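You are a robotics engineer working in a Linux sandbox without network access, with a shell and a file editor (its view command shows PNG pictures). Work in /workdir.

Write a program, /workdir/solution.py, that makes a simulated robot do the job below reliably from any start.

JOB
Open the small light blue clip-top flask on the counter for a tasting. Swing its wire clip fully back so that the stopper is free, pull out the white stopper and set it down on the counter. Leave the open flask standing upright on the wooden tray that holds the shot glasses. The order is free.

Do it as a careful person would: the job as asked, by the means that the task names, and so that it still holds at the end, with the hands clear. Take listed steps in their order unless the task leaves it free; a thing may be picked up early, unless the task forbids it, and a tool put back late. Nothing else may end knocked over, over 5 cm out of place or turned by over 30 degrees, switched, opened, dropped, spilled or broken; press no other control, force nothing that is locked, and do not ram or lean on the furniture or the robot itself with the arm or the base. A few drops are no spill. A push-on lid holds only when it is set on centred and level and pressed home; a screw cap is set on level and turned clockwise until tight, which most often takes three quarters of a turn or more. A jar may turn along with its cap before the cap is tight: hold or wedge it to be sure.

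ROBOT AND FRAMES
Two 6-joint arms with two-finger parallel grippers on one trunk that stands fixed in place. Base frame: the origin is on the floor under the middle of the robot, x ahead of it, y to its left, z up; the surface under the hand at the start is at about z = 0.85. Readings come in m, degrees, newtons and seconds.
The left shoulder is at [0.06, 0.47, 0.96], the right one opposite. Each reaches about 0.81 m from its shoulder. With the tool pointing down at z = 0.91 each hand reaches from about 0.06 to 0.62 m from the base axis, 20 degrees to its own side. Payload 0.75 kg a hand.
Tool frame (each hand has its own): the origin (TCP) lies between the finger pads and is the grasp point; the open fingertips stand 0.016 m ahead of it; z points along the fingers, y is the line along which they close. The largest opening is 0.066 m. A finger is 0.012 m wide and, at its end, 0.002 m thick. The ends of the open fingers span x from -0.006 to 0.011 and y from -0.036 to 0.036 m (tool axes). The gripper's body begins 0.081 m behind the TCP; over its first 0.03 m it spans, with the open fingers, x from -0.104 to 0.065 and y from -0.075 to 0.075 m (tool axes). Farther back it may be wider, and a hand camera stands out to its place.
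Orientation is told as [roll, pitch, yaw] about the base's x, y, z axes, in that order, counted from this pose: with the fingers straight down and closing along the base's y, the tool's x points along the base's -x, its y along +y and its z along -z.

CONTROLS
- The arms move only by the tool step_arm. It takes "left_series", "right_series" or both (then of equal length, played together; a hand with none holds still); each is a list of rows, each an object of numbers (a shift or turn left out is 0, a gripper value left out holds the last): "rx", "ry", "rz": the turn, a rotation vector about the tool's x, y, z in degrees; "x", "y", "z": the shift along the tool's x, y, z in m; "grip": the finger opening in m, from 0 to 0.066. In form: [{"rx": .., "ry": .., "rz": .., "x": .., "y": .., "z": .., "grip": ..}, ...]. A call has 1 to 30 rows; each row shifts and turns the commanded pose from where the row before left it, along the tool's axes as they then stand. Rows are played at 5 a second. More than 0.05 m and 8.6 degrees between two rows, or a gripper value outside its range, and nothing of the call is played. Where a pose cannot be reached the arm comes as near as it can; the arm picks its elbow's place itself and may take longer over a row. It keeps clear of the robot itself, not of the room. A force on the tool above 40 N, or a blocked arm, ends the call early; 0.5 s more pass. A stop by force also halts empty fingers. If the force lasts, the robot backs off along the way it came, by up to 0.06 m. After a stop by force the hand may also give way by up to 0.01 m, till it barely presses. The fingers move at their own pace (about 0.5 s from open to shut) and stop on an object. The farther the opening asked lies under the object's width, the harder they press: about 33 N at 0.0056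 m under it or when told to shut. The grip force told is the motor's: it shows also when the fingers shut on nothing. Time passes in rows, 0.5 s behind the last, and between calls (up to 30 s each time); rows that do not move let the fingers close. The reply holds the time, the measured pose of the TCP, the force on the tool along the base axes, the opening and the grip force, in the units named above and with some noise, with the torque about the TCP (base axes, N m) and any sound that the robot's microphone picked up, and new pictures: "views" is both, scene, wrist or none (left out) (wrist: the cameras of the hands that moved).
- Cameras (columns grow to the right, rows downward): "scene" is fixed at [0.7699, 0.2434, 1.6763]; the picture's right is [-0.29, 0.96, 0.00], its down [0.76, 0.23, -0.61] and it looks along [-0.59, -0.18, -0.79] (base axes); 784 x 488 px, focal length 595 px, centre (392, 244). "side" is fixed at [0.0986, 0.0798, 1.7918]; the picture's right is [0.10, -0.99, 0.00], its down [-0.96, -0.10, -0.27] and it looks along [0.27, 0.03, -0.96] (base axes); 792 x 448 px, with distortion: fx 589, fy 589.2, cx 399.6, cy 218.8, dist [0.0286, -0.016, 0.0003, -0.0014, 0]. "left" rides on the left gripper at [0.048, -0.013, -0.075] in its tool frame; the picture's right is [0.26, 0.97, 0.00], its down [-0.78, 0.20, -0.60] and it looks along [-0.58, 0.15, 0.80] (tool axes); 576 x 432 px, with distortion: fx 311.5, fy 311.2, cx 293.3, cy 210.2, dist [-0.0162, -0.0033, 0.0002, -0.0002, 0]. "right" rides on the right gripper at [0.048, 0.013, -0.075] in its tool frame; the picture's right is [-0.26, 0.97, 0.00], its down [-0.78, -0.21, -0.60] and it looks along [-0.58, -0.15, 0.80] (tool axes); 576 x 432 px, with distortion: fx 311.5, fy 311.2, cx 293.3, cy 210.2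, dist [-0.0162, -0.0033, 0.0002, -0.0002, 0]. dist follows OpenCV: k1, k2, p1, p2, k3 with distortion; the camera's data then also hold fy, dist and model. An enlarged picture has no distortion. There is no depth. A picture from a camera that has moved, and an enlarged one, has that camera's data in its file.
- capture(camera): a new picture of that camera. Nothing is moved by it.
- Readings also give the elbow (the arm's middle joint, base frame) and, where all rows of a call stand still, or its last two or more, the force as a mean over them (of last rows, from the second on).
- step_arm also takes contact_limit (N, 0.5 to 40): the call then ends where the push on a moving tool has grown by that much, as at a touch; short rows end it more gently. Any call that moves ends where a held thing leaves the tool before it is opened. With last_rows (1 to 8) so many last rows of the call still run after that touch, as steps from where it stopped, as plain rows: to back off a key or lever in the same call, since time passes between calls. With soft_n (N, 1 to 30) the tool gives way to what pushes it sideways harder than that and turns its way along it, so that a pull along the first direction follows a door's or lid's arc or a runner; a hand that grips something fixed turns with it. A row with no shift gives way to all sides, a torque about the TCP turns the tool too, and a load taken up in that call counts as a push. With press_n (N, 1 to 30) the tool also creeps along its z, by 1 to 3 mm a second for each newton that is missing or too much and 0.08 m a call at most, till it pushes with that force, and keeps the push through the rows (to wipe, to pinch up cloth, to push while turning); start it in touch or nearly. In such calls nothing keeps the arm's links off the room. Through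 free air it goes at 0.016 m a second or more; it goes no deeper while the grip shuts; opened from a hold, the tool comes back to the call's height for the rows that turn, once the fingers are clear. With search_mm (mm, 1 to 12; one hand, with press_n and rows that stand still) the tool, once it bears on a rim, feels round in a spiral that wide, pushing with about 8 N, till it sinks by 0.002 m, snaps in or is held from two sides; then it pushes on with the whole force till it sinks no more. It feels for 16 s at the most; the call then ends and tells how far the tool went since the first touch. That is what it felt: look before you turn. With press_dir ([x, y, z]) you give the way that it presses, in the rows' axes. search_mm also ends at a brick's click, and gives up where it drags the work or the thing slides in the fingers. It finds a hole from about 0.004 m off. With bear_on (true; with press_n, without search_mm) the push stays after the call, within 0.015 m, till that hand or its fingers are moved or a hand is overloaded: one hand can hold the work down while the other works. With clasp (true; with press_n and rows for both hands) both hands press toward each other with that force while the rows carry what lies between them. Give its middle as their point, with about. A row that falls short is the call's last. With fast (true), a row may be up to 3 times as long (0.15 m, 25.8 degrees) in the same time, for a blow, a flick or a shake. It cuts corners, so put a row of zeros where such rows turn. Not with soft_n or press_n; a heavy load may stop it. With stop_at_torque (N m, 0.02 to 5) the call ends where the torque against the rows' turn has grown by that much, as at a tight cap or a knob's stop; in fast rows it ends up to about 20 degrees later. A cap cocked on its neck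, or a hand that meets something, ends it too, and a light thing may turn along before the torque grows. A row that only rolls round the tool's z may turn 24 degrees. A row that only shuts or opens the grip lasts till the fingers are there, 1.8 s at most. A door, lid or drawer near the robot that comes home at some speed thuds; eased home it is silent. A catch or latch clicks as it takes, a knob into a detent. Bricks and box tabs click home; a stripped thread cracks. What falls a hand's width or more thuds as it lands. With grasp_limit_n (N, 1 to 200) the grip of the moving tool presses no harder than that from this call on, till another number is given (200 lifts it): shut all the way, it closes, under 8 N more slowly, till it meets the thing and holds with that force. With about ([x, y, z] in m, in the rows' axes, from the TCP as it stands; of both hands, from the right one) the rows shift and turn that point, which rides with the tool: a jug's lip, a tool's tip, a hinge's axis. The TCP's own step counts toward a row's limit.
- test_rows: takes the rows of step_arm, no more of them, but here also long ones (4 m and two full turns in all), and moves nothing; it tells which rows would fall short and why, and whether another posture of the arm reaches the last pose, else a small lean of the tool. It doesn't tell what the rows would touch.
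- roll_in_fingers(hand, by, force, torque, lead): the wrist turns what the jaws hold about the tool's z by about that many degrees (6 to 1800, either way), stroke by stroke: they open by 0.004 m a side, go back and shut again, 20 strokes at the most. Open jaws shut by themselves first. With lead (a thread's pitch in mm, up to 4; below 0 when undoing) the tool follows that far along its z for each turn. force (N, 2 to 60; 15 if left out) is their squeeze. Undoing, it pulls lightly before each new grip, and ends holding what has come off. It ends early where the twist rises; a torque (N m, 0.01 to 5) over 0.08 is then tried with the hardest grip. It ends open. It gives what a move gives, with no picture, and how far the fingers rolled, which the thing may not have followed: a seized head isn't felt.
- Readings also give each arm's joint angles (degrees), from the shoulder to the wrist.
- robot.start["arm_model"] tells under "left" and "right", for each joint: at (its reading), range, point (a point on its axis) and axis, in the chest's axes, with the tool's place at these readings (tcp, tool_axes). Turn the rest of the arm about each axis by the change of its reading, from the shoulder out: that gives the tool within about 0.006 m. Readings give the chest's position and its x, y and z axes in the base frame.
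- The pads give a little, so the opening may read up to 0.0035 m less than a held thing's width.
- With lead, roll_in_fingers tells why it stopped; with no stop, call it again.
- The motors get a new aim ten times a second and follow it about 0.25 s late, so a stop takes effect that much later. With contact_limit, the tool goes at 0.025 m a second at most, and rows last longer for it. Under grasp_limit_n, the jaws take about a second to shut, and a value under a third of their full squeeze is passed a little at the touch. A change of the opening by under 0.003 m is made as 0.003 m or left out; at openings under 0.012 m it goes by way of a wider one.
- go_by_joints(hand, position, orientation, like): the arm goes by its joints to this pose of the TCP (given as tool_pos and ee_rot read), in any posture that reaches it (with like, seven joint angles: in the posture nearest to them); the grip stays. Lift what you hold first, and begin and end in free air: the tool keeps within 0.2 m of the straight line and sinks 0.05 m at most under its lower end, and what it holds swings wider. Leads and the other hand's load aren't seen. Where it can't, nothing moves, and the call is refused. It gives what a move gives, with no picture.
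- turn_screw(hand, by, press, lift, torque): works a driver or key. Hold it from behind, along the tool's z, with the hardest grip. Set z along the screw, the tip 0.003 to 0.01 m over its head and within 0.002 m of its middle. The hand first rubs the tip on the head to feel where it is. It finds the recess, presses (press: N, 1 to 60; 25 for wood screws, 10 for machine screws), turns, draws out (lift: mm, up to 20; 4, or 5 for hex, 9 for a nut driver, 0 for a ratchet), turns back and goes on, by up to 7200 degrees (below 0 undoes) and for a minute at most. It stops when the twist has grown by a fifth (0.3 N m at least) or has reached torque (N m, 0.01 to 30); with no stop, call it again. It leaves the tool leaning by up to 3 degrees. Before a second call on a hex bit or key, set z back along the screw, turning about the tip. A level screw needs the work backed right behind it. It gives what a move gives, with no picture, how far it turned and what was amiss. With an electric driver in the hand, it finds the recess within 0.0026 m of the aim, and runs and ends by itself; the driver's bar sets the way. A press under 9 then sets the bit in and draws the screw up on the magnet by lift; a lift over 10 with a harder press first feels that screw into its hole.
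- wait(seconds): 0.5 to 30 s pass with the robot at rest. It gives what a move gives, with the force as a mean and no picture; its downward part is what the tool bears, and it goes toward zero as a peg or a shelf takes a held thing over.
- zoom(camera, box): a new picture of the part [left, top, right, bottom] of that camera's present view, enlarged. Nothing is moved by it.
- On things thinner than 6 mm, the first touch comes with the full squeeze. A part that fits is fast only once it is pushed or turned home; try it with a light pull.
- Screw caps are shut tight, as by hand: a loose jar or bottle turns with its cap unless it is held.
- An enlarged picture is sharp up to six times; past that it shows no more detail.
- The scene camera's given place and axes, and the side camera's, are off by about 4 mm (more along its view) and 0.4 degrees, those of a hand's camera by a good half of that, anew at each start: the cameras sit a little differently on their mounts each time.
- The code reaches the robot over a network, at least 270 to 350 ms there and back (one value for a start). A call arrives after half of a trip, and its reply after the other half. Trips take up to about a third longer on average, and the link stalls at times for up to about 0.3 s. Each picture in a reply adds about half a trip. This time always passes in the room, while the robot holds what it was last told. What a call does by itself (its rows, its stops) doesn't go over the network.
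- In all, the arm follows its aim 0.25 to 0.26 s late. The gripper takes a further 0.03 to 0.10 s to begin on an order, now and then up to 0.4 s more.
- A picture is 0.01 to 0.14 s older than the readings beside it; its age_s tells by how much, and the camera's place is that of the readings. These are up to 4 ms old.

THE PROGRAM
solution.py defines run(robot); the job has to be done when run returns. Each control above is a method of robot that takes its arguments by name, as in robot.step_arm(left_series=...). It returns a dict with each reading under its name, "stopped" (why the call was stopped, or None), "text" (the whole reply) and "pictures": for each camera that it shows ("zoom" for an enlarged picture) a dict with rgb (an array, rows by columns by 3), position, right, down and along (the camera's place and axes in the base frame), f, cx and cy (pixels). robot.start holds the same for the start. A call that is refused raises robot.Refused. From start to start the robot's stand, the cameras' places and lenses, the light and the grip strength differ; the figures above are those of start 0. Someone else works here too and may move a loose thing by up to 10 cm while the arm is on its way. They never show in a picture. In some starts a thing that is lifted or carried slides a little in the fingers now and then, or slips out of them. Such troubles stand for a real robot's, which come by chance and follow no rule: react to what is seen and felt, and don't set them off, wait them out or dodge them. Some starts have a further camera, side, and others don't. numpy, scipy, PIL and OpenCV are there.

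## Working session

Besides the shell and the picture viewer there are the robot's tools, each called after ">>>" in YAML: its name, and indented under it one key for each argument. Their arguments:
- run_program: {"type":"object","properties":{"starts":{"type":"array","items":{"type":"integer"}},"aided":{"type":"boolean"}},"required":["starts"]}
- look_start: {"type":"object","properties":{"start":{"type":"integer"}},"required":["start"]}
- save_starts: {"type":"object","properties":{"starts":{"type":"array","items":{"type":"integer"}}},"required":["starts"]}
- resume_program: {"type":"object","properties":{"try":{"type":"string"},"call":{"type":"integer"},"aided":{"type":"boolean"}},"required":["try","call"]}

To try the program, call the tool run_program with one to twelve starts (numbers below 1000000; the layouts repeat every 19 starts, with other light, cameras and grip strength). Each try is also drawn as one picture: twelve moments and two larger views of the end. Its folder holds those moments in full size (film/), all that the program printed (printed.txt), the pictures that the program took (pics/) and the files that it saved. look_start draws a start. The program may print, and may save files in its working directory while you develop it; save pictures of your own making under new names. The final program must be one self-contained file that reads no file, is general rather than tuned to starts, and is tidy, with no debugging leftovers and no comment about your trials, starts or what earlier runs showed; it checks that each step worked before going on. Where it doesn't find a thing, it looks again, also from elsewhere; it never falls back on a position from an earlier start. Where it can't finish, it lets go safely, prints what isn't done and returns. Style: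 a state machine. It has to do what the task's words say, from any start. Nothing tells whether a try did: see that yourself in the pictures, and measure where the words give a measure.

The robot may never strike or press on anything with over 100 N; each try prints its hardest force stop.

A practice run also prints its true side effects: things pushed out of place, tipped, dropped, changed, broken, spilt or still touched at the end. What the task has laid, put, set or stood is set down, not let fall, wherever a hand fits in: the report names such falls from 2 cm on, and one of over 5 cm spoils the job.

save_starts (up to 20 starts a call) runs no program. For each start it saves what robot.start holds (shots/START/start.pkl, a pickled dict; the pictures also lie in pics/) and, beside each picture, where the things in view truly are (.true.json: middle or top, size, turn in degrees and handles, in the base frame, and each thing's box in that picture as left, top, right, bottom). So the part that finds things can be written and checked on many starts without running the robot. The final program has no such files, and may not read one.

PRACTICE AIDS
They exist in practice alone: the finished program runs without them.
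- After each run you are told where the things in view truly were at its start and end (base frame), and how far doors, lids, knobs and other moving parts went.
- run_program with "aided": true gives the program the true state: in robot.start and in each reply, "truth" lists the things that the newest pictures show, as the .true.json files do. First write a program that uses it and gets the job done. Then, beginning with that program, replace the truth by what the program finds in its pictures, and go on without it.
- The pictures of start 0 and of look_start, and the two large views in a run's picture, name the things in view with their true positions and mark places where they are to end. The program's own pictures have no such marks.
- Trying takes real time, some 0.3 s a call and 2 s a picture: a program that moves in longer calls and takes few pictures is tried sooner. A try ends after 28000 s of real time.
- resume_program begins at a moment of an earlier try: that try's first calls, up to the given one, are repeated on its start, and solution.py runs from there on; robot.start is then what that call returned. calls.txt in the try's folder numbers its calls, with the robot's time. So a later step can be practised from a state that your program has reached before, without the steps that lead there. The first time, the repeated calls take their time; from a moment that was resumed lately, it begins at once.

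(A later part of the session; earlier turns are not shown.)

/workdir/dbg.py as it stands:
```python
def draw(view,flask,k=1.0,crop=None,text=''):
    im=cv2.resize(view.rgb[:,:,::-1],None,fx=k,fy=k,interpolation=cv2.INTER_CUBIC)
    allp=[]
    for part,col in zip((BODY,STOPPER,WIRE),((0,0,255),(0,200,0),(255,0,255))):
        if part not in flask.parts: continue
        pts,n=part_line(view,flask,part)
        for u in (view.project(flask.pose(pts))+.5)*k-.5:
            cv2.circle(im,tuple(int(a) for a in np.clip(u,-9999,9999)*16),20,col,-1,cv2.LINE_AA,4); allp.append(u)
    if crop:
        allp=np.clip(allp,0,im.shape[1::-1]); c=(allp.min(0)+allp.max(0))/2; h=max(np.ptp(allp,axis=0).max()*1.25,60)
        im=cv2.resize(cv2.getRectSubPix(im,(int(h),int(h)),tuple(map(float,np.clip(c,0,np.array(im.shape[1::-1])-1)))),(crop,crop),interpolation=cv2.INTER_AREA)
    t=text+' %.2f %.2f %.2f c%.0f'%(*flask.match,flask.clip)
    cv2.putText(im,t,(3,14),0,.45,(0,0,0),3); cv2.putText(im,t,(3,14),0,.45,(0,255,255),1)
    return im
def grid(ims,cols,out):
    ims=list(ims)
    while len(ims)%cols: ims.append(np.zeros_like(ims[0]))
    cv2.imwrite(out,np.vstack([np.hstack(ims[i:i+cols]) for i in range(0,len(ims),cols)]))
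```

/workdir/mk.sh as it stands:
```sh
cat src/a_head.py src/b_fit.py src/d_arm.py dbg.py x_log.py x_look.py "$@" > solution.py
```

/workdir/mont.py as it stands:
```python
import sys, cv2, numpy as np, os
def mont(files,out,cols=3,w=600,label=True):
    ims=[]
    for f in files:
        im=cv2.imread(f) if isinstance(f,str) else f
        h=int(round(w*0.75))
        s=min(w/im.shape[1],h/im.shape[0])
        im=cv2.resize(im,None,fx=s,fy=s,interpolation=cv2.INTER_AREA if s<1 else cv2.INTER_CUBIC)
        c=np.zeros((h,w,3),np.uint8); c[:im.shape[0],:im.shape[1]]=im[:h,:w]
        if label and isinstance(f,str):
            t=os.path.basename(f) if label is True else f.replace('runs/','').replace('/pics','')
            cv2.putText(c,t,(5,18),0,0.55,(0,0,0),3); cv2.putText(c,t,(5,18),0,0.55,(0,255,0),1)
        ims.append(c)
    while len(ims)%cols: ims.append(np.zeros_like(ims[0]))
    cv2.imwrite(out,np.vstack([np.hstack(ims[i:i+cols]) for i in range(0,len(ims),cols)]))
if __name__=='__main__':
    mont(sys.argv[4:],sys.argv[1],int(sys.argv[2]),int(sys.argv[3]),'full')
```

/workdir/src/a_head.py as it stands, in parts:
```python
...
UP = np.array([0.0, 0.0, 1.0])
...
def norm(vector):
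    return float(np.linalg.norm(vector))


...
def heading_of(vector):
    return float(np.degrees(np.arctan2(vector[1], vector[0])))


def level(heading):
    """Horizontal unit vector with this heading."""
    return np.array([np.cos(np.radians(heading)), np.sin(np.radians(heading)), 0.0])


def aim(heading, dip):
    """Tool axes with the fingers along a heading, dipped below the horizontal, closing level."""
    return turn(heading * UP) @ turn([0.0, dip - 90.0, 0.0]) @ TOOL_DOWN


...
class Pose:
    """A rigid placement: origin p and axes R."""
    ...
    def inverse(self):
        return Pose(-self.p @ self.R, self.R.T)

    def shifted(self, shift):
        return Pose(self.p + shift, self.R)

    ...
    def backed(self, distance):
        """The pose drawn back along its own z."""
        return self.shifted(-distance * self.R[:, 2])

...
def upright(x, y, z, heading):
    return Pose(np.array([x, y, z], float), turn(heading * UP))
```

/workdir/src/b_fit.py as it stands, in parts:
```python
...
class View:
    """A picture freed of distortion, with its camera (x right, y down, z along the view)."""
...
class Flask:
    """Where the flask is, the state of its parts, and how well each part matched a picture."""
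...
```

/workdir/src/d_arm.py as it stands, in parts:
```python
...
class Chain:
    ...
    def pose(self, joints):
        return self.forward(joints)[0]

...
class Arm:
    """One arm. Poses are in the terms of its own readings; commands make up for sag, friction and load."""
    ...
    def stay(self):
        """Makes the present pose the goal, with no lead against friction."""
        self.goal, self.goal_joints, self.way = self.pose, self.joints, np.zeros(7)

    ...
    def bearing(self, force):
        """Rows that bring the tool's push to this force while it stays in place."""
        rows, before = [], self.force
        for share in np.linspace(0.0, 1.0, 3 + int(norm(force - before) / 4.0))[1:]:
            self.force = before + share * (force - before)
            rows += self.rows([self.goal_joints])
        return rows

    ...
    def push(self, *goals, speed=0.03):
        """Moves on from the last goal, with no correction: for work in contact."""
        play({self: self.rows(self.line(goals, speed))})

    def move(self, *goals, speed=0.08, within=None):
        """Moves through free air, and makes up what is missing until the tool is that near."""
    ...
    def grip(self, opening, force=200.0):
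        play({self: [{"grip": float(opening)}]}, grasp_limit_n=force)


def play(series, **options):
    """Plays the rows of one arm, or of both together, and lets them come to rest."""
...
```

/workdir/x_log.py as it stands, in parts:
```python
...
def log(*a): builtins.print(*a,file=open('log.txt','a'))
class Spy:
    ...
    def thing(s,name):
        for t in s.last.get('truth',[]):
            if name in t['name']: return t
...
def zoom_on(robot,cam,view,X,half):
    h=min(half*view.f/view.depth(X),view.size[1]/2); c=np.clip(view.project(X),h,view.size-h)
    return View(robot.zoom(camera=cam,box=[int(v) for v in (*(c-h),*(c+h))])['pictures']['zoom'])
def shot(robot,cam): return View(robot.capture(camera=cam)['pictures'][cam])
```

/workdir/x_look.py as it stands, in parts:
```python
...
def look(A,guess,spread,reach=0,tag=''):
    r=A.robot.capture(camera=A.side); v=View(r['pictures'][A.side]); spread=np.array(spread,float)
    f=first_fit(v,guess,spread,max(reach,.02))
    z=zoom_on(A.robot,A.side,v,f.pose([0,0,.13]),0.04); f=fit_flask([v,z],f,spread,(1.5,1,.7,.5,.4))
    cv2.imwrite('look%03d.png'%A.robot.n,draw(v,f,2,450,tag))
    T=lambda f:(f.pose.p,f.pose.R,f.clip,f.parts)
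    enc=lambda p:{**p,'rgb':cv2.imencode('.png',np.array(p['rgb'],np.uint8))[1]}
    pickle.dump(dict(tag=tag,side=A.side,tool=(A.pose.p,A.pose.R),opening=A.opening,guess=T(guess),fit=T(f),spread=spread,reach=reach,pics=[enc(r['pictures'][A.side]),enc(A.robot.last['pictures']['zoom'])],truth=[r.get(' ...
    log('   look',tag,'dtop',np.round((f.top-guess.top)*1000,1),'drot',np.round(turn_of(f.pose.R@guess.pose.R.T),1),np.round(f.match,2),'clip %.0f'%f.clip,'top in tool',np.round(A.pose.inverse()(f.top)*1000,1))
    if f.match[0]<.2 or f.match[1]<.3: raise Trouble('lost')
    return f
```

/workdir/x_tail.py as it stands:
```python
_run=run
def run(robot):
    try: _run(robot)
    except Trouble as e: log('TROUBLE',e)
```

```bash
cd /workdir && sed -i "s/if f.match\[0\]<.2 or f.match\[1\]<.3: raise Trouble('lost')/if f.match[0]<.5 and f.match[1]<.3: raise Trouble('lost')/" x_look.py && cat > e11.py <<'EOF'
def servo(A,f,point,tag,within=0.0015):
    for i in range(4):
        A.move(Pose(f.pose(point),A.goal.R),within=.0015,speed=0.05)
        f=look(A,f,[3,3,3,1.5,1.5,2,1],0,tag)
        if norm(f.pose(point)-A.pose.p)<within: break
    return f
def seat(A):
    A.stay()
    for i in range(16):
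        A.push(A.goal.shifted([0,0,-.003]))
        if A.pose.p[2]-A.goal.p[2]>0.0035: break
def fed(A,F):
    r=level(heading_of(A.pose.p-A.chain.shoulder))
    return F-0.6*(F@r)*r
def run(robot):
    robot=Spy(robot); L,R=Arm(robot,'left'),Arm(robot,'right'); scene=View(robot.start['pictures']['scene'])
    def true():
        t=robot.thing('flask'); b=robot.thing('wire clip')['pivot']; return Flask(upright(b[0],b[1],b[2]-.114,t['yaw']-90),robot.thing('wire clip')['now'])
    def snap(): zoom_on(robot,'scene',scene,true().pose([0,0,.12]),.06)
    f=true()
    G=Pose(np.array([-0.002,0.016,.116]),aim(98,28))
    g=f.pose@G.shifted([.01,-.09,0])
    L.move(g.shifted([0,0,.1]),g)
    f=look(L,f,[10,10,10,4,4,3,1],0.12,'far')
    L.move(f.pose@G.shifted([0.006,-.045,0]))
    f=look(L,f,[3,3,3,2,2,2,1],0,'near')
    fl=servo(L,f,G.p,'in',.002)
    L.grip(0,8); L.grip(0); held=L.pose.inverse()@fl.pose; seat(L)
    f=true()
    C=Pose(np.array([0.0105,.005,.172]),aim(-90,45)); R.grip(.03)
    R.move(f.pose@C.shifted([0,.1,.05]),f.pose@C.shifted([0,.08,-.01]))
    f=look(R,f,[10,10,10,4,4,3,1],0.12,'far')
    R.move(f.pose@C.shifted([0,.03,0.003]))
    f=look(R,f,[3,3,3,2,2,2,1],0,'near')
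    f=servo(R,f,C.p,'in',.002)
    seat(R); log('touch at',np.round(f.pose.inverse()(R.pose.p)*1000,1))
    X=f.pose.R[:,0]; L.stay(); R.stay(); shot(robot,'right'); gap=R.pose.p-L.pose.p
    for F in np.arange(6,34,2.5):
        play({L:L.bearing(fed(L,-F*X)-3*UP),R:R.bearing(fed(R,F*X)-(2+.1*F)*UP)})
        d=(R.pose.p-L.pose.p-gap)@X; log('    F',F,'d %.1f'%(d*1000))
        if F==16: shot(robot,'right')
        if d>.016: break
    shot(robot,'right'); L.stay(); R.stay(); play({L:L.bearing(0*X),R:R.bearing(0*X)})
    R.move(R.pose.shifted(-X*.008+.01*UP).backed(.015))
    shot(robot,'right'); shot(robot,'left')
EOF
sh mk.sh e11.py x_tail.py
```

```text
(no output)
```

>>> run_program:
  starts: [0,2,4,7]
  aided: true

```text
start 0: the program ran to its end; ended at 82 s after 61 calls; force stops 0; side effects: flask blue is still touched; flask blue/cap is still touched; picture: runs/018_start0/film.png
truly, at the start (base frame, m): wire clip middle [0.39, -0.06, 0.988], turned to 0.0 degrees (shut 0.0, open 85.0); blue clip top flask middle [0.386, -0.06, 0.92], turned -90.0 degrees; wooden tray middle [0.43, 0.2, 0.881], turned -90.0 degrees; bottle stopper middle [0.39, -0.06, 0.991], turned -90.0 degrees; shot glass middle [0.39, 0.31, 0.889], turned -90.0 degrees; shot glass middle [0.49, 0.31, 0.889], turned -90.0 degrees; certificate card middle [0.53, -0.36, 0.85], its own corners [[0.499, -0.293, 0.85], [0.485, -0.419, 0.85], [0.561, -0.427, 0.85], [0.574, -0.301, 0.85]], 100% lying open
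truly, at the end (base frame, m): wire clip middle [0.412, -0.044, 0.989], turned to -0.0 degrees (shut 0.0, open 85.0); blue clip top flask middle [0.407, -0.047, 0.921], turned -88.0 degrees; wooden tray middle [0.43, 0.2, 0.881], turned -90.0 degrees; bottle stopper middle [0.412, -0.044, 0.993], turned -88.0 degrees; certificate card middle [0.53, -0.36, 0.85], its own corners [[0.499, -0.293, 0.85], [0.485, -0.419, 0.85], [0.561, -0.427, 0.85], [0.574, -0.301, 0.85]], 100% lying open; shot glass middle [0.39, 0.31, 0.889], turned -90.0 degrees; shot glass middle [0.49, 0.31, 0.889], turned -90.0 degrees; box lid middle [0.72, -0.34, 0.947], turned -95.0 degrees; top base unit drawer middle [0.429, -0.405, 0.735], slid to 0.0 (shut 0.0, open 0.475); gift box middle [0.72, -0.34, 0.898], turned -95.0 degrees
truly, parts that move: wire clip turns from 0 (shut) to 85 (open) degrees: 0 at the start, 0 to 0 on the way, -0 at the end; top base unit drawer slides from 0 (shut) to 475 (open) mm: 0 at the start, 0 to 0 on the way, 0 at the end

start 2: the program ran to its end; ended at 71 s after 49 calls; force stops 1, the hardest at 40 N; side effects: flask blue is still touched; flask blue/cap is still touched; picture: runs/018_start2/film.png
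truly, at the start (base frame, m): wire clip middle [0.44, -0.06, 0.988], turned to 0.0 degrees (shut 0.0, open 85.0); blue clip top flask middle [0.436, -0.06, 0.92], turned -90.0 degrees; wooden tray middle [0.48, 0.2, 0.881], turned -90.0 degrees; bottle stopper middle [0.44, -0.06, 0.991], turned -90.0 degrees; shot glass middle [0.44, 0.31, 0.889], turned -90.0 degrees; certificate card middle [0.58, -0.36, 0.85], its own corners [[0.549, -0.293, 0.85], [0.536, -0.419, 0.85], [0.611, -0.427, 0.85], [0.624, -0.301, 0.85]], 100% lying open; shot glass middle [0.54, 0.31, 0.889], turned -90.0 degrees
truly, at the end (base frame, m): wire clip middle [0.443, -0.057, 0.988], turned to -0.0 degrees (shut 0.0, open 85.0); blue clip top flask middle [0.439, -0.058, 0.92], turned -90.0 degrees; wooden tray middle [0.48, 0.2, 0.881], turned -90.0 degrees; bottle stopper middle [0.443, -0.057, 0.992], turned -90.0 degrees; certificate card middle [0.58, -0.36, 0.85], its own corners [[0.549, -0.293, 0.85], [0.536, -0.419, 0.85], [0.611, -0.427, 0.85], [0.624, -0.301, 0.85]], 100% lying open; shot glass middle [0.44, 0.31, 0.889], turned -90.0 degrees; shot glass middle [0.54, 0.31, 0.889], turned -90.0 degrees; box lid middle [0.77, -0.34, 0.947], turned -95.0 degrees; gift box middle [0.77, -0.34, 0.898], turned -95.0 degrees
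truly, parts that move: wire clip turns from 0 (shut) to 85 (open) degrees: 0 at the start, 0 to 0 on the way, -0 at the end

start 4: the program ran to its end; ended at 78 s after 55 calls; force stops 0; side effects: flask blue is still touched; flask blue clip is still touched; picture: runs/018_start4/film.png
truly, at the start (base frame, m): wire clip middle [0.49, -0.01, 0.988], turned to 0.0 degrees (shut 0.0, open 85.0); blue clip top flask middle [0.486, -0.01, 0.92], turned -90.0 degrees; wooden tray middle [0.53, 0.25, 0.881], turned -90.0 degrees; bottle stopper middle [0.49, -0.01, 0.991], turned -90.0 degrees; shot glass middle [0.49, 0.36, 0.889], turned -90.0 degrees
truly, at the end (base frame, m): wire clip middle [0.493, -0.005, 0.988], turned to 17.0 degrees (shut 0.0, open 85.0); blue clip top flask middle [0.501, -0.006, 0.921], turned -85.0 degrees; wooden tray middle [0.53, 0.25, 0.881], turned -90.0 degrees; bottle stopper middle [0.499, -0.004, 0.993], turned -85.0 degrees; certificate card middle [0.63, -0.31, 0.85], its own corners [[0.599, -0.243, 0.85], [0.586, -0.369, 0.85], [0.661, -0.377, 0.85], [0.674, -0.251, 0.85]], 100% lying open; shot glass middle [0.49, 0.36, 0.889], turned -90.0 degrees; shot glass middle [0.59, 0.36, 0.889], turned -90.0 degrees; box lid middle [0.82, -0.29, 0.947], turned -95.0 degrees; gift box middle [0.82, -0.29, 0.898], turned -95.0 degrees
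truly, parts that move: wire clip turns from 0 (shut) to 85 (open) degrees: 0 at the start, 0 to 17.3 on the way, 17 at the end; top base unit drawer slides from 0 (shut) to 475 (open) mm: 0 at the start, 0 to 0 on the way, 0 at the end

start 7: the program ran to its end; ended at 81 s after 59 calls; force stops 0; side effects: flask blue is still touched; flask blue/cap is still touched; picture: runs/018_start7/film.png
truly, at the start (base frame, m): wire clip middle [0.49, -0.01, 0.988], turned to 0.0 degrees (shut 0.0, open 85.0); blue clip top flask middle [0.486, -0.01, 0.92], turned -90.0 degrees; wooden tray middle [0.53, 0.25, 0.881], turned -90.0 degrees; bottle stopper middle [0.49, -0.01, 0.991], turned -90.0 degrees; shot glass middle [0.49, 0.36, 0.889], turned -90.0 degrees
truly, at the end (base frame, m): wire clip middle [0.484, -0.011, 0.989], turned to -0.0 degrees (shut 0.0, open 85.0); blue clip top flask middle [0.476, -0.016, 0.922], turned -89.0 degrees; wooden tray middle [0.53, 0.25, 0.881], turned -90.0 degrees; bottle stopper middle [0.484, -0.011, 0.993], turned -89.0 degrees; certificate card middle [0.63, -0.31, 0.85], its own corners [[0.599, -0.243, 0.85], [0.586, -0.369, 0.85], [0.661, -0.377, 0.85], [0.674, -0.251, 0.85]], 100% lying open; shot glass middle [0.49, 0.36, 0.889], turned -90.0 degrees; shot glass middle [0.59, 0.36, 0.889], turned -90.0 degrees; box lid middle [0.82, -0.29, 0.947], turned -95.0 degrees; gift box middle [0.82, -0.29, 0.898], turned -95.0 degrees
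truly, parts that move: wire clip turns from 0 (shut) to 85 (open) degrees: 0 at the start, 0 to 0 on the way, -0 at the end; top base unit drawer slides from 0 (shut) to 475 (open) mm: 0 at the start, 0 to 0 on the way, 0 at the end
```

```bash
cd /workdir && for s in 0 2 4 7; do echo "=== $s"; cut -c1-150 runs/018_start$s/log.txt | grep -B4 -A30 "touch at" | grep -v "^    F"; done; python3 mont.py tmp/m.png 3 560 $(for s in 0 2 4 7; do ls runs/018_start$s/pics/*right.png | tail -4 | head -3; done)
```

```text
=== 0
43 t61 R2 [389 -62 1031] F[-2 -19 20] w29.8 g0.0 | f[391 -58 921] y-90 t3 c-0.0 s[398 -56 992] 
   look in dtop [ 3.9  2.3 -0. ] drot [-0.3  0.2  0.3] [0.15 0.36 0.5 ] clip -1 top in tool [ 14.3 -13.8  26.4]
46 t64 R2 [390 -61 1031] F[9 -12 30] w30.1 g0.4 | f[392 -57 921] y-90 t4 c-0.0 s[399 -55 992] 
47 t65 R2 [390 -61 1031] F[11 -13 32] w30.1 g0.6 | f[392 -57 921] y-90 t4 c-0.0 s[399 -54 992] 
touch at [ 12.2   6.9 173.5]
49 t68 L4 [389 -76 961] F[-10 11 3] w15.4 g33.2 R4 [389 -61 1032] F[2 -16 14] w29.1 g0.1 | f[392 -56 921] y-90 t4 c-0.0 s[399 -53 992] 
50 t69 L3 [388 -75 961] F[-11 8 2] w15.4 g33.4 R3 [389 -61 1032] F[2 -18 15] w28.8 g0.1 | f[392 -56 921] y-90 t4 c-0.0 s[399 -53 992] 
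51 t70 L3 [389 -75 961] F[-8 4 4] w15.4 g33.0 R3 [389 -61 1032] F[14 -13 19] w28.8 g0.0 | f[392 -56 921] y-90 t4 c-0.0 s[399 -52 992] 
52 t72 L3 [389 -75 961] F[-10 3 4] w15.4 g33.0 R3 [389 -60 1032] F[3 -22 12] w28.2 g0.0 | f[392 -56 921] y-90 t4 c-0.0 s[399 -52 992] 
53 t74 L3 [389 -75 961] F[-20 10 1] w15.4 g33.1 R3 [389 -60 1031] F[3 -23 12] w27.8 g0.0 | f[392 -56 921] y-90 t4 c-0.0 s[399 -52 992] 
55 t75 L3 [390 -74 961] F[-13 1 3] w15.4 g33.3 R3 [389 -60 1031] F[14 -18 16] w28.2 g0.0 | f[394 -55 921] y-90 t4 c-0.0 s[401 -52 992] 
56 t77 L3 [403 -67 960] F[-14 5 3] w15.7 g33.0 R3 [382 -55 1026] F[13 -15 15] w32.3 g6.7 | f[406 -47 921] y-88 t4 c-0.0 s[413 -44 992] 
58 t80 L7 [404 -66 960] F[1 0 1] w15.4 g32.9 R7 [382 -54 1026] F[-1 -12 13] w30.7 g1.9 | f[407 -46 921] y-88 t4 c-0.0 s[413 -42 992] 
59 t81 R3 [378 -56 1033] F[-14 -9 -5] w30.1 g0.0 | f[407 -47 921] y-88 t3 c-0.0 s[412 -44 993] 
=== 2
=== 4
   look in dtop [ 0.2 -0.1 -0.1] drot [ 0.7 -0.3  0.2] [0.05 0.54 0.47] clip -0 top in tool [ 17.  -10.6  23.2]
40 t59 R2 [485 -16 1029] F[12 8 6] w30.0 g0.0 | f[488 -13 920] y-89 t1 c-0.0 s[492 -13 992] 
41 t60 R2 [486 -15 1029] F[19 10 11] w30.1 g0.1 | f[488 -12 920] y-89 t1 c-0.0 s[492 -12 992] 
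42 t62 R2 [487 -15 1029] F[17 9 13] w30.2 g0.7 | f[488 -12 920] y-89 t1 c-0.0 s[492 -12 992] 
touch at [  9.8   3.4 168.2]
44 t64 L4 [498 -22 971] F[-7 5 2] w15.1 g23.7 R4 [486 -15 1029] F[4 -1 1] w29.3 g0.0 | f[489 -12 920] y-89 t1 c-0.0 s[494 -11 992] 
45 t65 L3 [501 -21 972] F[-0 -2 4] w15.0 g23.2 R3 [485 -14 1029] F[17 6 4] w30.5 g0.9 | f[493 -11 920] y-89 t1 c0.1 s[496 -10 992] 
46 t67 L3 [501 -21 972] F[-16 3 0] w15.0 g23.4 R3 [484 -14 1029] F[1 -4 -4] w30.9 g2.4 | f[493 -10 920] y-88 t1 c0.2 s[496 -9 992] 
47 t68 L3 [501 -21 972] F[-12 1 2] w15.0 g23.3 R3 [484 -14 1029] F[3 -5 -2] w30.8 g2.3 | f[493 -10 920] y-88 t1 c0.2 s[495 -9 992] 
48 t70 L3 [501 -20 971] F[-10 -2 2] w15.0 g23.7 R3 [484 -14 1030] F[21 2 4] w31.1 g2.4 | f[493 -10 920] y-88 t1 c0.2 s[495 -9 992] 
50 t72 L3 [508 -15 972] F[-17 1 1] w15.1 g23.9 R3 [476 -9 1029] F[3 -6 -4] w32.6 g6.1 | f[501 -5 920] y-85 t4 c17.3 s[500 -3 992] 
52 t75 L6 [507 -16 973] F[-3 1 -0] w14.8 g22.2 R6 [477 -10 1030] F[-7 -5 -5] w30.2 g1.2 | f[501 -6 921] y-85 t4 c17.1 s[500 -4 993] 
53 t76 R3 [486 -22 1049] F[1 2 -8] w30.0 g0.0 | f[501 -6 921] y-85 t4 c17.0 s[499 -4 993] 
=== 7
41 t60 R2 [485 -8 1025] F[2 -23 17] w29.2 g0.0 | f[489 -8 920] y-89 t2 c-0.0 s[495 -6 992] 
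   look in dtop [1.5 2.8 0.1] drot [-0.3  0.3  0.6] [0.13 0.47 0.48] clip -0 top in tool [ 14.  -10.4  28.4]
44 t63 R2 [486 -7 1025] F[14 -13 24] w29.2 g0.0 | f[490 -8 920] y-89 t2 c-0.0 s[495 -6 992] 
45 t64 R2 [486 -7 1024] F[17 -12 26] w29.2 g0.1 | f[490 -7 921] y-89 t3 c-0.0 s[496 -5 992] 
touch at [  9.7   8.7 173.9]
47 t66 L4 [500 -20 972] F[-10 9 2] w13.1 g33.0 R4 [486 -6 1025] F[1 -24 12] w28.6 g0.1 | f[490 -7 921] y-89 t3 c-0.0 s[495 -4 992] 
48 t67 L3 [500 -20 972] F[-16 12 1] w13.1 g33.1 R3 [486 -6 1025] F[18 -14 18] w28.4 g0.1 | f[490 -7 921] y-89 t3 c-0.0 s[495 -4 992] 
49 t69 L3 [501 -20 972] F[0 -0 4] w13.1 g32.5 R3 [485 -6 1025] F[5 -24 12] w28.3 g0.1 | f[490 -7 921] y-89 t3 c-0.0 s[496 -4 992] 
50 t70 L3 [501 -19 972] F[-13 5 1] w13.1 g33.0 R3 [485 -6 1025] F[16 -18 16] w28.3 g0.2 | f[490 -7 921] y-89 t3 c-0.0 s[496 -4 992] 
51 t72 L3 [502 -18 972] F[-15 5 2] w13.1 g33.3 R3 [484 -5 1025] F[19 -15 16] w28.4 g0.0 | f[491 -6 921] y-89 t3 c0.0 s[497 -2 992] 
53 t74 L3 [506 -15 972] F[-15 6 3] w13.3 g32.7 R3 [482 -4 1025] F[26 -14 18] w28.6 g0.2 | f[494 -4 921] y-88 t5 c0.0 s[501 1 992] 
54 t76 L3 [506 -16 972] F[-1 -3 -0] w13.1 g32.3 R3 [471 6 1017] F[3 2 -2] w30.4 g1.1 | f[494 -4 921] y-87 t4 c-0.0 s[501 1 992] 
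56 t78 L7 [499 -19 973] F[16 -4 -1] w13.1 g33.1 R7 [475 4 1020] F[-13 -2 -2] w30.4 g1.6 | f[487 -7 922] y-88 t5 c-0.0 s[496 -2 993] 
57 t80 R3 [500 -21 1042] F[-4 -2 -8] w30.1 g0.0 | f[476 -16 922] y-89 t6 c-0.0 s[484 -11 993] 
```

View /workdir/tmp/m.png

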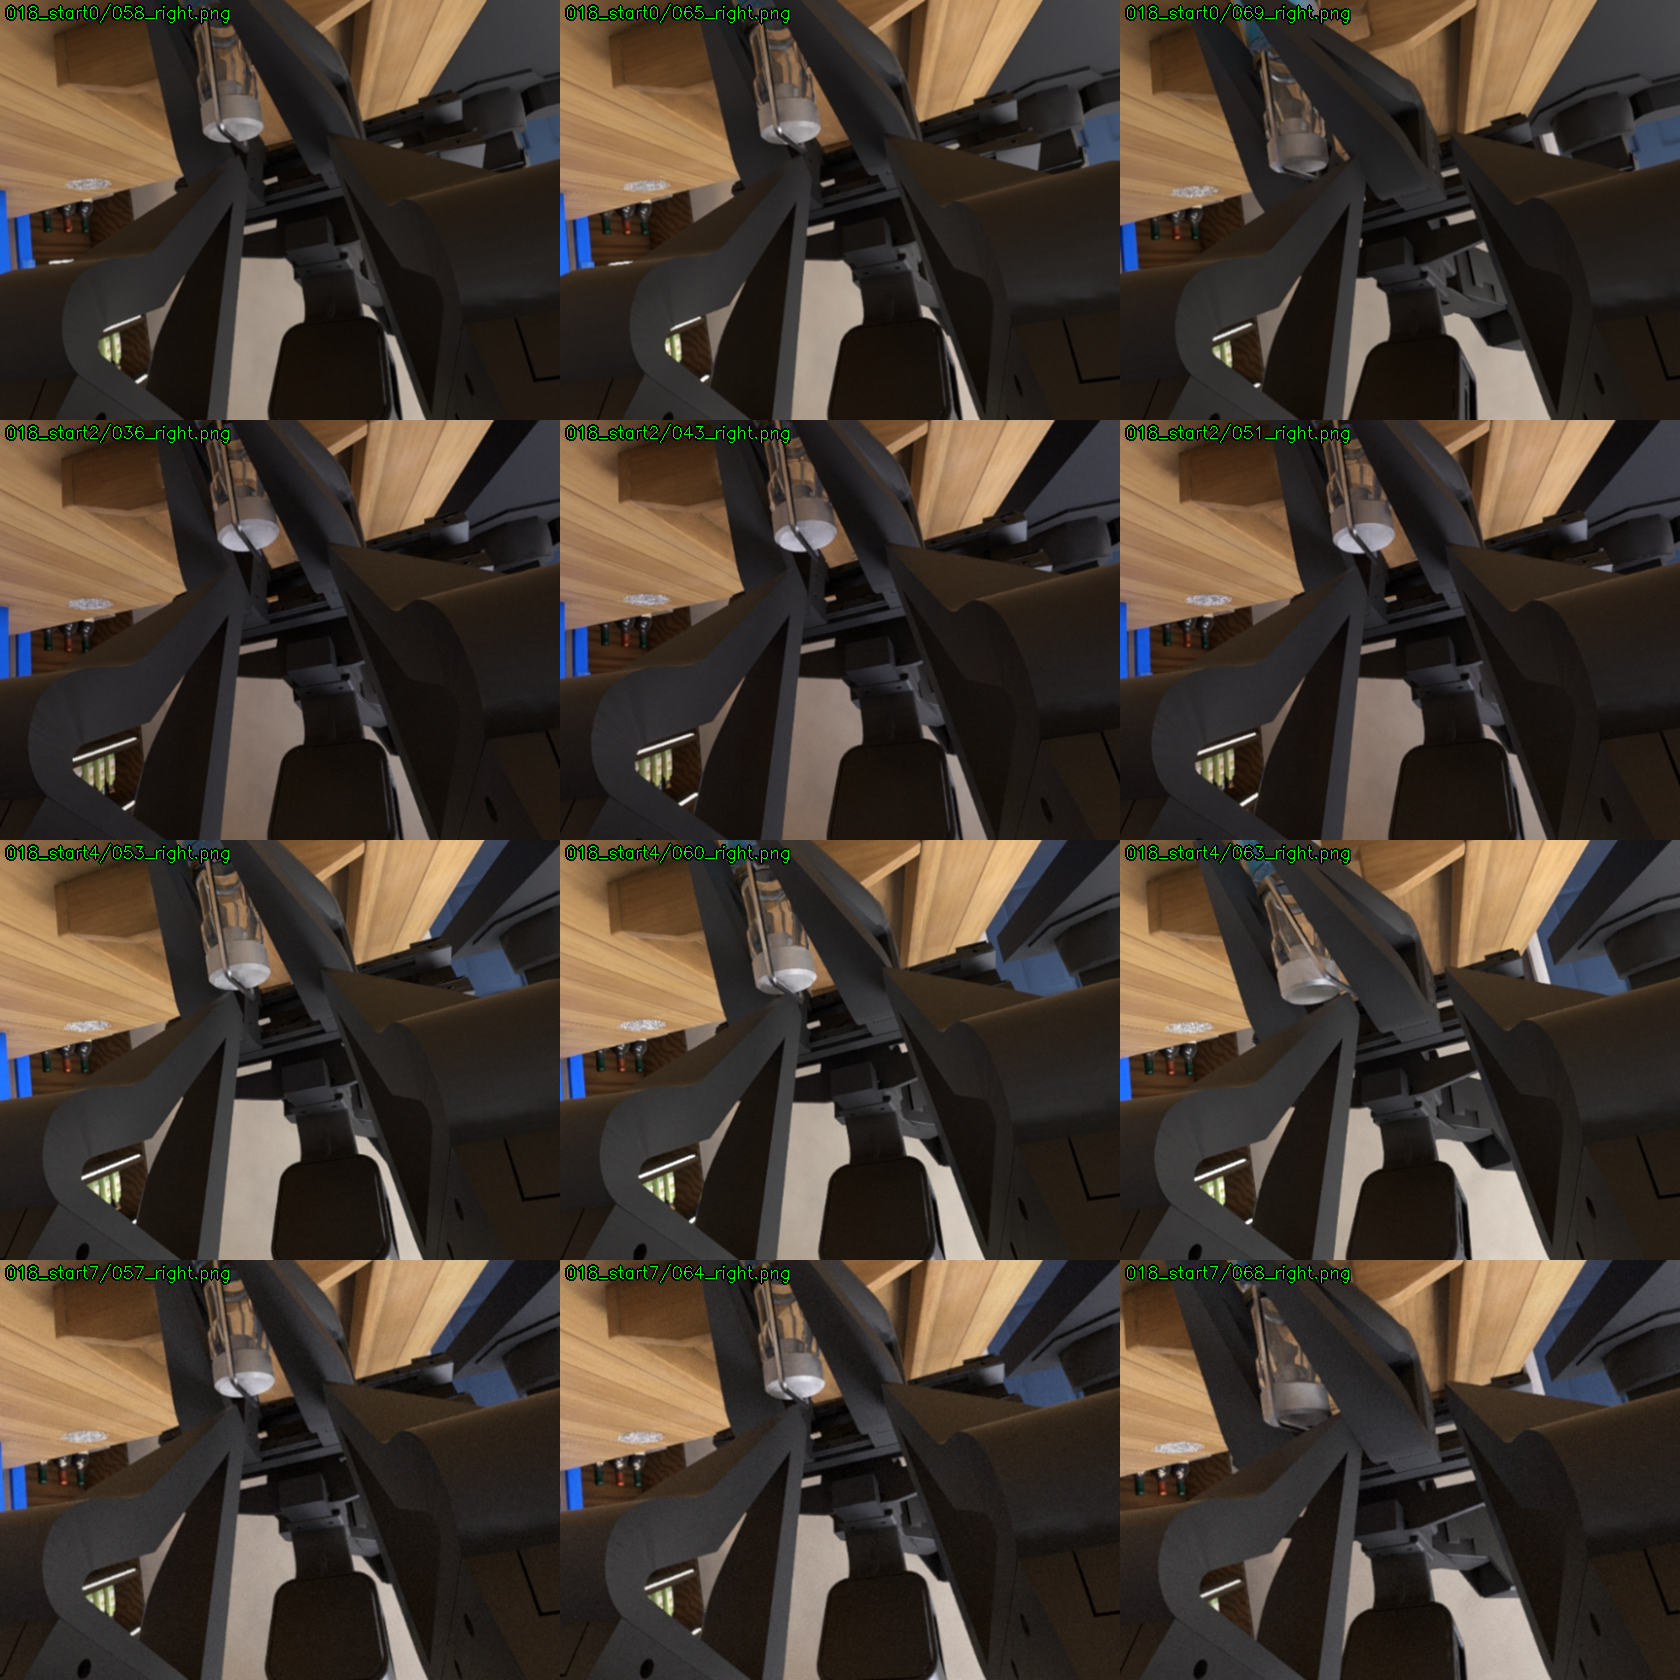

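```bash
cd /workdir && ls runs/018_start2/film runs/018_start0/film; cut -c1-150 runs/018_start2/log.txt | tail -24
```

```text
runs/018_start0/film:
00_0s.png
01_6s.png
02_19s.png
03_25s.png
04_35s.png
05_41s.png
06_52s.png
07_57s.png
08_63s.png
09_69s.png
10_81s.png
11_82s.png

runs/018_start2/film:
00_0s.png
01_6s.png
02_17s.png
03_22s.png
04_27s.png
05_33s.png
06_43s.png
07_49s.png
08_54s.png
09_60s.png
10_71s.png
11_71s.png
21 t38 R24 [428 -147 1010] F[3 -0 7] w30.0 g0.0 | f[436 -61 920] y-90 t1 c0.0 s[438 -61 992] 
   look far dtop [ 8.6 -0.4 11.7] drot [ 2.8 -0.4 -2.4] [0.51 0.68 0.44] clip 0 top in tool [-57.8 -19.   62.6]
24 t42 R5 [435 -97 1034] F[-14 -10 -3] w30.0 g0.1 | f[436 -61 920] y-90 t1 c0.0 s[438 -61 992] 
   look near dtop [-3.6  0.4 -1.8] drot [ 0.7  0.  -0.2] [0.3  0.61 0.46] clip 0 top in tool [-2.1 -6.6 47. ]
27 t46 R5 [433 -67 1032] F[-13 -12 -3] w30.0 g0.1 | f[436 -61 920] y-90 t1 c0.0 s[438 -61 992] 
   look in dtop [-0.9  3.4 -3.3] drot [ 0.6 -0.4  0.5] [0.12 0.39 0.52] clip 0 top in tool [15.8 -9.  27.9]
30 t49 R2 [435 -66 1032] F[6 1 9] w30.0 g0.0 | f[436 -60 920] y-90 t0 c0.0 s[440 -60 992] 
31 t50 R2 [435 -66 1032] F[10 0 12] w29.8 g0.0 | f[436 -60 920] y-90 t1 c0.0 s[439 -60 992] 
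32 t51 R2 [434 -66 1032] F[10 1 13] w29.4 g0.0 | f[436 -60 920] y-90 t1 c0.0 s[439 -60 992] 
33 t53 R2 [433 -66 1032] F[18 2 18] w29.2 g0.1 | f[436 -60 920] y-90 t1 c0.0 s[438 -61 992] 
   look in dtop [ 1.2  0.6 -0.1] drot [ 0.4 -0.1 -0.2] [0.13 0.42 0.52] clip -0 top in tool [16.7 -9.3 27.4]
36 t56 R2 [433 -66 1032] F[0 -14 12] w29.3 g0.1 | f[436 -60 920] y-90 t1 c0.0 s[438 -61 992] 
37 t57 R2 [433 -66 1032] F[-7 -18 10] w29.2 g0.0 | f[436 -60 920] y-90 t1 c0.0 s[439 -61 992] 
38 t58 R2 [434 -65 1031] F[-8 -20 12] w29.0 g0.1 | f[436 -60 920] y-90 t1 c0.0 s[439 -60 992] 
39 t60 R2 [434 -65 1031] F[8 -12 24] w29.2 g0.0 | f[437 -60 920] y-90 t0 c0.0 s[440 -60 992] 
   look in dtop [ 1.7  1.8 -0.4] drot [-0.1  0.  -0.3] [0.13 0.42 0.52] clip -0 top in tool [ 16.1 -10.1  27.8]
42 t63 R2 [435 -65 1031] F[-11 -26 13] w29.5 g0.0 | f[437 -60 920] y-90 t0 c0.0 s[440 -59 992] 
43 t64 R2 [435 -64 1031] F[-12 -29 17] w29.6 g0.1 | f[437 -59 920] y-90 t1 c0.0 s[441 -59 992] 
44 t65 R2 [435 -64 1031] F[-11 -32 18] w29.6 g0.0 | f[437 -59 920] y-90 t1 c-0.0 s[441 -58 992] 
45 t66 R2 [436 -63 1031] F[2 -24 29] w29.3 g0.2 | f[438 -59 920] y-90 t1 c-0.0 s[442 -58 992] 
   look in dtop [2.2 2.2 0.2] drot [-0.2  0.4  0.2] [0.12 0.39 0.51] clip -1 top in tool [ 15.1 -10.7  28.2]
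48 t70 R2 [436 -63 1031] F[4 -22 31] w29.2 g0.0 | f[438 -59 920] y-90 t1 c-0.0 s[443 -57 992] 
49 t71 R2 [437 -63 1032] F[3 1 2] w30.2 g0.1 | f[439 -58 920] y-90 t1 c-0.0 s[443 -57 992] stopped in row 2 (right hand): the force on the tool passed
TROUBLE stopped in row 2 (right hand): the force on the tool passed its limit at 40 N (the readings are from after the stop) (hand on the other arm); 
```

View /workdir/runs/018_start2/film.png

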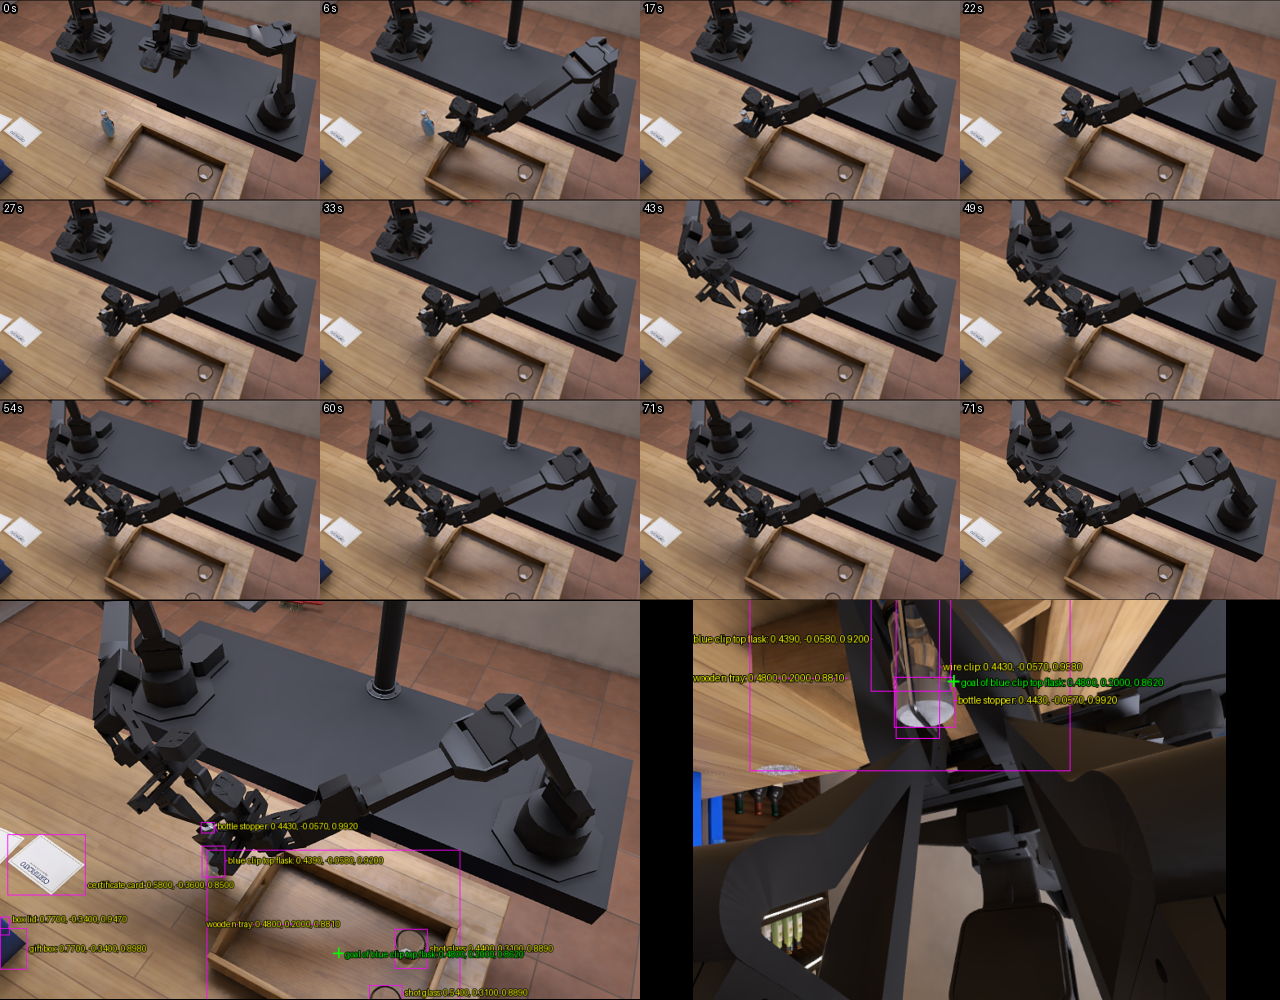

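```bash
cd /workdir && sed -i 's/C=Pose(np.array(\[0.0105,.005,.172\]),aim(-90,45)); R.grip(.03)/C=Pose(np.array([0.0245,.007,.174]),aim(-90,45)); R.grip(.058)/; s/C.shifted(\[0,.1,.05\]),f.pose@C.shifted(\[0,.08,-.01\])/C.shifted([-.02,.1,.05]),f.pose@C.shifted([-.02,.08,-.01])/; s/C.shifted(\[0,.03,0.003\])/C.shifted([0,.035,0.0])/' e11.py && sh mk.sh e11.py x_tail.py
```

```text
(no output)
```

>>> run_program:
  starts: [0,2,7]
  aided: true

```text
start 0: the program ran to its end; ended at 64 s after 45 calls; force stops 0; side effects: flask blue is still touched; flask blue/cap is still touched; flask blue clip is still touched; picture: runs/019_start0/film.png
truly, at the start (base frame, m): wire clip middle [0.39, -0.06, 0.988], turned to 0.0 degrees (shut 0.0, open 85.0); blue clip top flask middle [0.386, -0.06, 0.92], turned -90.0 degrees; wooden tray middle [0.43, 0.2, 0.881], turned -90.0 degrees; bottle stopper middle [0.39, -0.06, 0.991], turned -90.0 degrees; shot glass middle [0.39, 0.31, 0.889], turned -90.0 degrees; shot glass middle [0.49, 0.31, 0.889], turned -90.0 degrees; certificate card middle [0.53, -0.36, 0.85], its own corners [[0.499, -0.293, 0.85], [0.485, -0.419, 0.85], [0.561, -0.427, 0.85], [0.574, -0.301, 0.85]], 100% lying open
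truly, at the end (base frame, m): wire clip middle [0.39, -0.056, 0.987], turned to 15.2 degrees (shut 0.0, open 85.0); blue clip top flask middle [0.396, -0.056, 0.921], turned -87.0 degrees; wooden tray middle [0.43, 0.2, 0.881], turned -90.0 degrees; bottle stopper middle [0.396, -0.056, 0.992], turned -88.0 degrees; certificate card middle [0.53, -0.36, 0.85], its own corners [[0.499, -0.293, 0.85], [0.485, -0.419, 0.85], [0.561, -0.427, 0.85], [0.574, -0.301, 0.85]], 100% lying open; shot glass middle [0.39, 0.31, 0.889], turned -90.0 degrees; shot glass middle [0.49, 0.31, 0.889], turned -90.0 degrees; top base unit drawer middle [0.429, -0.405, 0.735], slid to 0.0 (shut 0.0, open 0.475); box lid middle [0.72, -0.34, 0.947], turned -95.0 degrees; gift box middle [0.72, -0.34, 0.898], turned -95.0 degrees
truly, parts that move: wire clip turns from 0 (shut) to 85 (open) degrees: 0 at the start, 0 to 16.1 on the way, 15.2 at the end; top base unit drawer slides from 0 (shut) to 475 (open) mm: 0 at the start, 0 to 0 on the way, 0 at the end

start 2: the program ran to its end; ended at 83 s after 57 calls; force stops 0; side effects: flask blue is still touched; flask blue clip is still touched; picture: runs/019_start2/film.png
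truly, at the start (base frame, m): wire clip middle [0.44, -0.06, 0.988], turned to 0.0 degrees (shut 0.0, open 85.0); blue clip top flask middle [0.436, -0.06, 0.92], turned -90.0 degrees; wooden tray middle [0.48, 0.2, 0.881], turned -90.0 degrees; bottle stopper middle [0.44, -0.06, 0.991], turned -90.0 degrees; shot glass middle [0.44, 0.31, 0.889], turned -90.0 degrees; certificate card middle [0.58, -0.36, 0.85], its own corners [[0.549, -0.293, 0.85], [0.536, -0.419, 0.85], [0.611, -0.427, 0.85], [0.624, -0.301, 0.85]], 100% lying open; shot glass middle [0.54, 0.31, 0.889], turned -90.0 degrees
truly, at the end (base frame, m): wire clip middle [0.441, -0.055, 0.988], turned to 19.0 degrees (shut 0.0, open 85.0); blue clip top flask middle [0.445, -0.057, 0.921], turned -81.0 degrees; wooden tray middle [0.48, 0.2, 0.881], turned -90.0 degrees; bottle stopper middle [0.448, -0.054, 0.993], turned -81.0 degrees; certificate card middle [0.58, -0.36, 0.85], its own corners [[0.549, -0.293, 0.85], [0.536, -0.419, 0.85], [0.611, -0.427, 0.85], [0.624, -0.301, 0.85]], 100% lying open; shot glass middle [0.44, 0.31, 0.889], turned -90.0 degrees; shot glass middle [0.54, 0.31, 0.889], turned -90.0 degrees; box lid middle [0.77, -0.34, 0.947], turned -95.0 degrees; gift box middle [0.77, -0.34, 0.898], turned -95.0 degrees
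truly, parts that move: wire clip turns from 0 (shut) to 85 (open) degrees: 0 at the start, 0 to 19.1 on the way, 19 at the end

start 7: the program ran to its end; ended at 71 s after 48 calls; force stops 0; side effects: flask blue is still touched; flask blue clip is still touched; picture: runs/019_start7/film.png
truly, at the start (base frame, m): wire clip middle [0.49, -0.01, 0.988], turned to 0.0 degrees (shut 0.0, open 85.0); blue clip top flask middle [0.486, -0.01, 0.92], turned -90.0 degrees; wooden tray middle [0.53, 0.25, 0.881], turned -90.0 degrees; bottle stopper middle [0.49, -0.01, 0.991], turned -90.0 degrees; shot glass middle [0.49, 0.36, 0.889], turned -90.0 degrees
truly, at the end (base frame, m): wire clip middle [0.493, -0.003, 0.988], turned to 15.7 degrees (shut 0.0, open 85.0); blue clip top flask middle [0.496, -0.004, 0.921], turned -76.0 degrees; wooden tray middle [0.53, 0.25, 0.881], turned -90.0 degrees; bottle stopper middle [0.499, -0.001, 0.993], turned -76.0 degrees; certificate card middle [0.63, -0.31, 0.85], its own corners [[0.599, -0.243, 0.85], [0.586, -0.369, 0.85], [0.661, -0.377, 0.85], [0.674, -0.251, 0.85]], 100% lying open; shot glass middle [0.49, 0.36, 0.889], turned -90.0 degrees; shot glass middle [0.59, 0.36, 0.889], turned -90.0 degrees; box lid middle [0.82, -0.29, 0.947], turned -95.0 degrees; gift box middle [0.82, -0.29, 0.898], turned -95.0 degrees
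truly, parts that move: wire clip turns from 0 (shut) to 85 (open) degrees: 0 at the start, 0 to 15.7 on the way, 15.7 at the end; top base unit drawer slides from 0 (shut) to 475 (open) mm: 0 at the start, 0 to 0 on the way, 0 at the end
```

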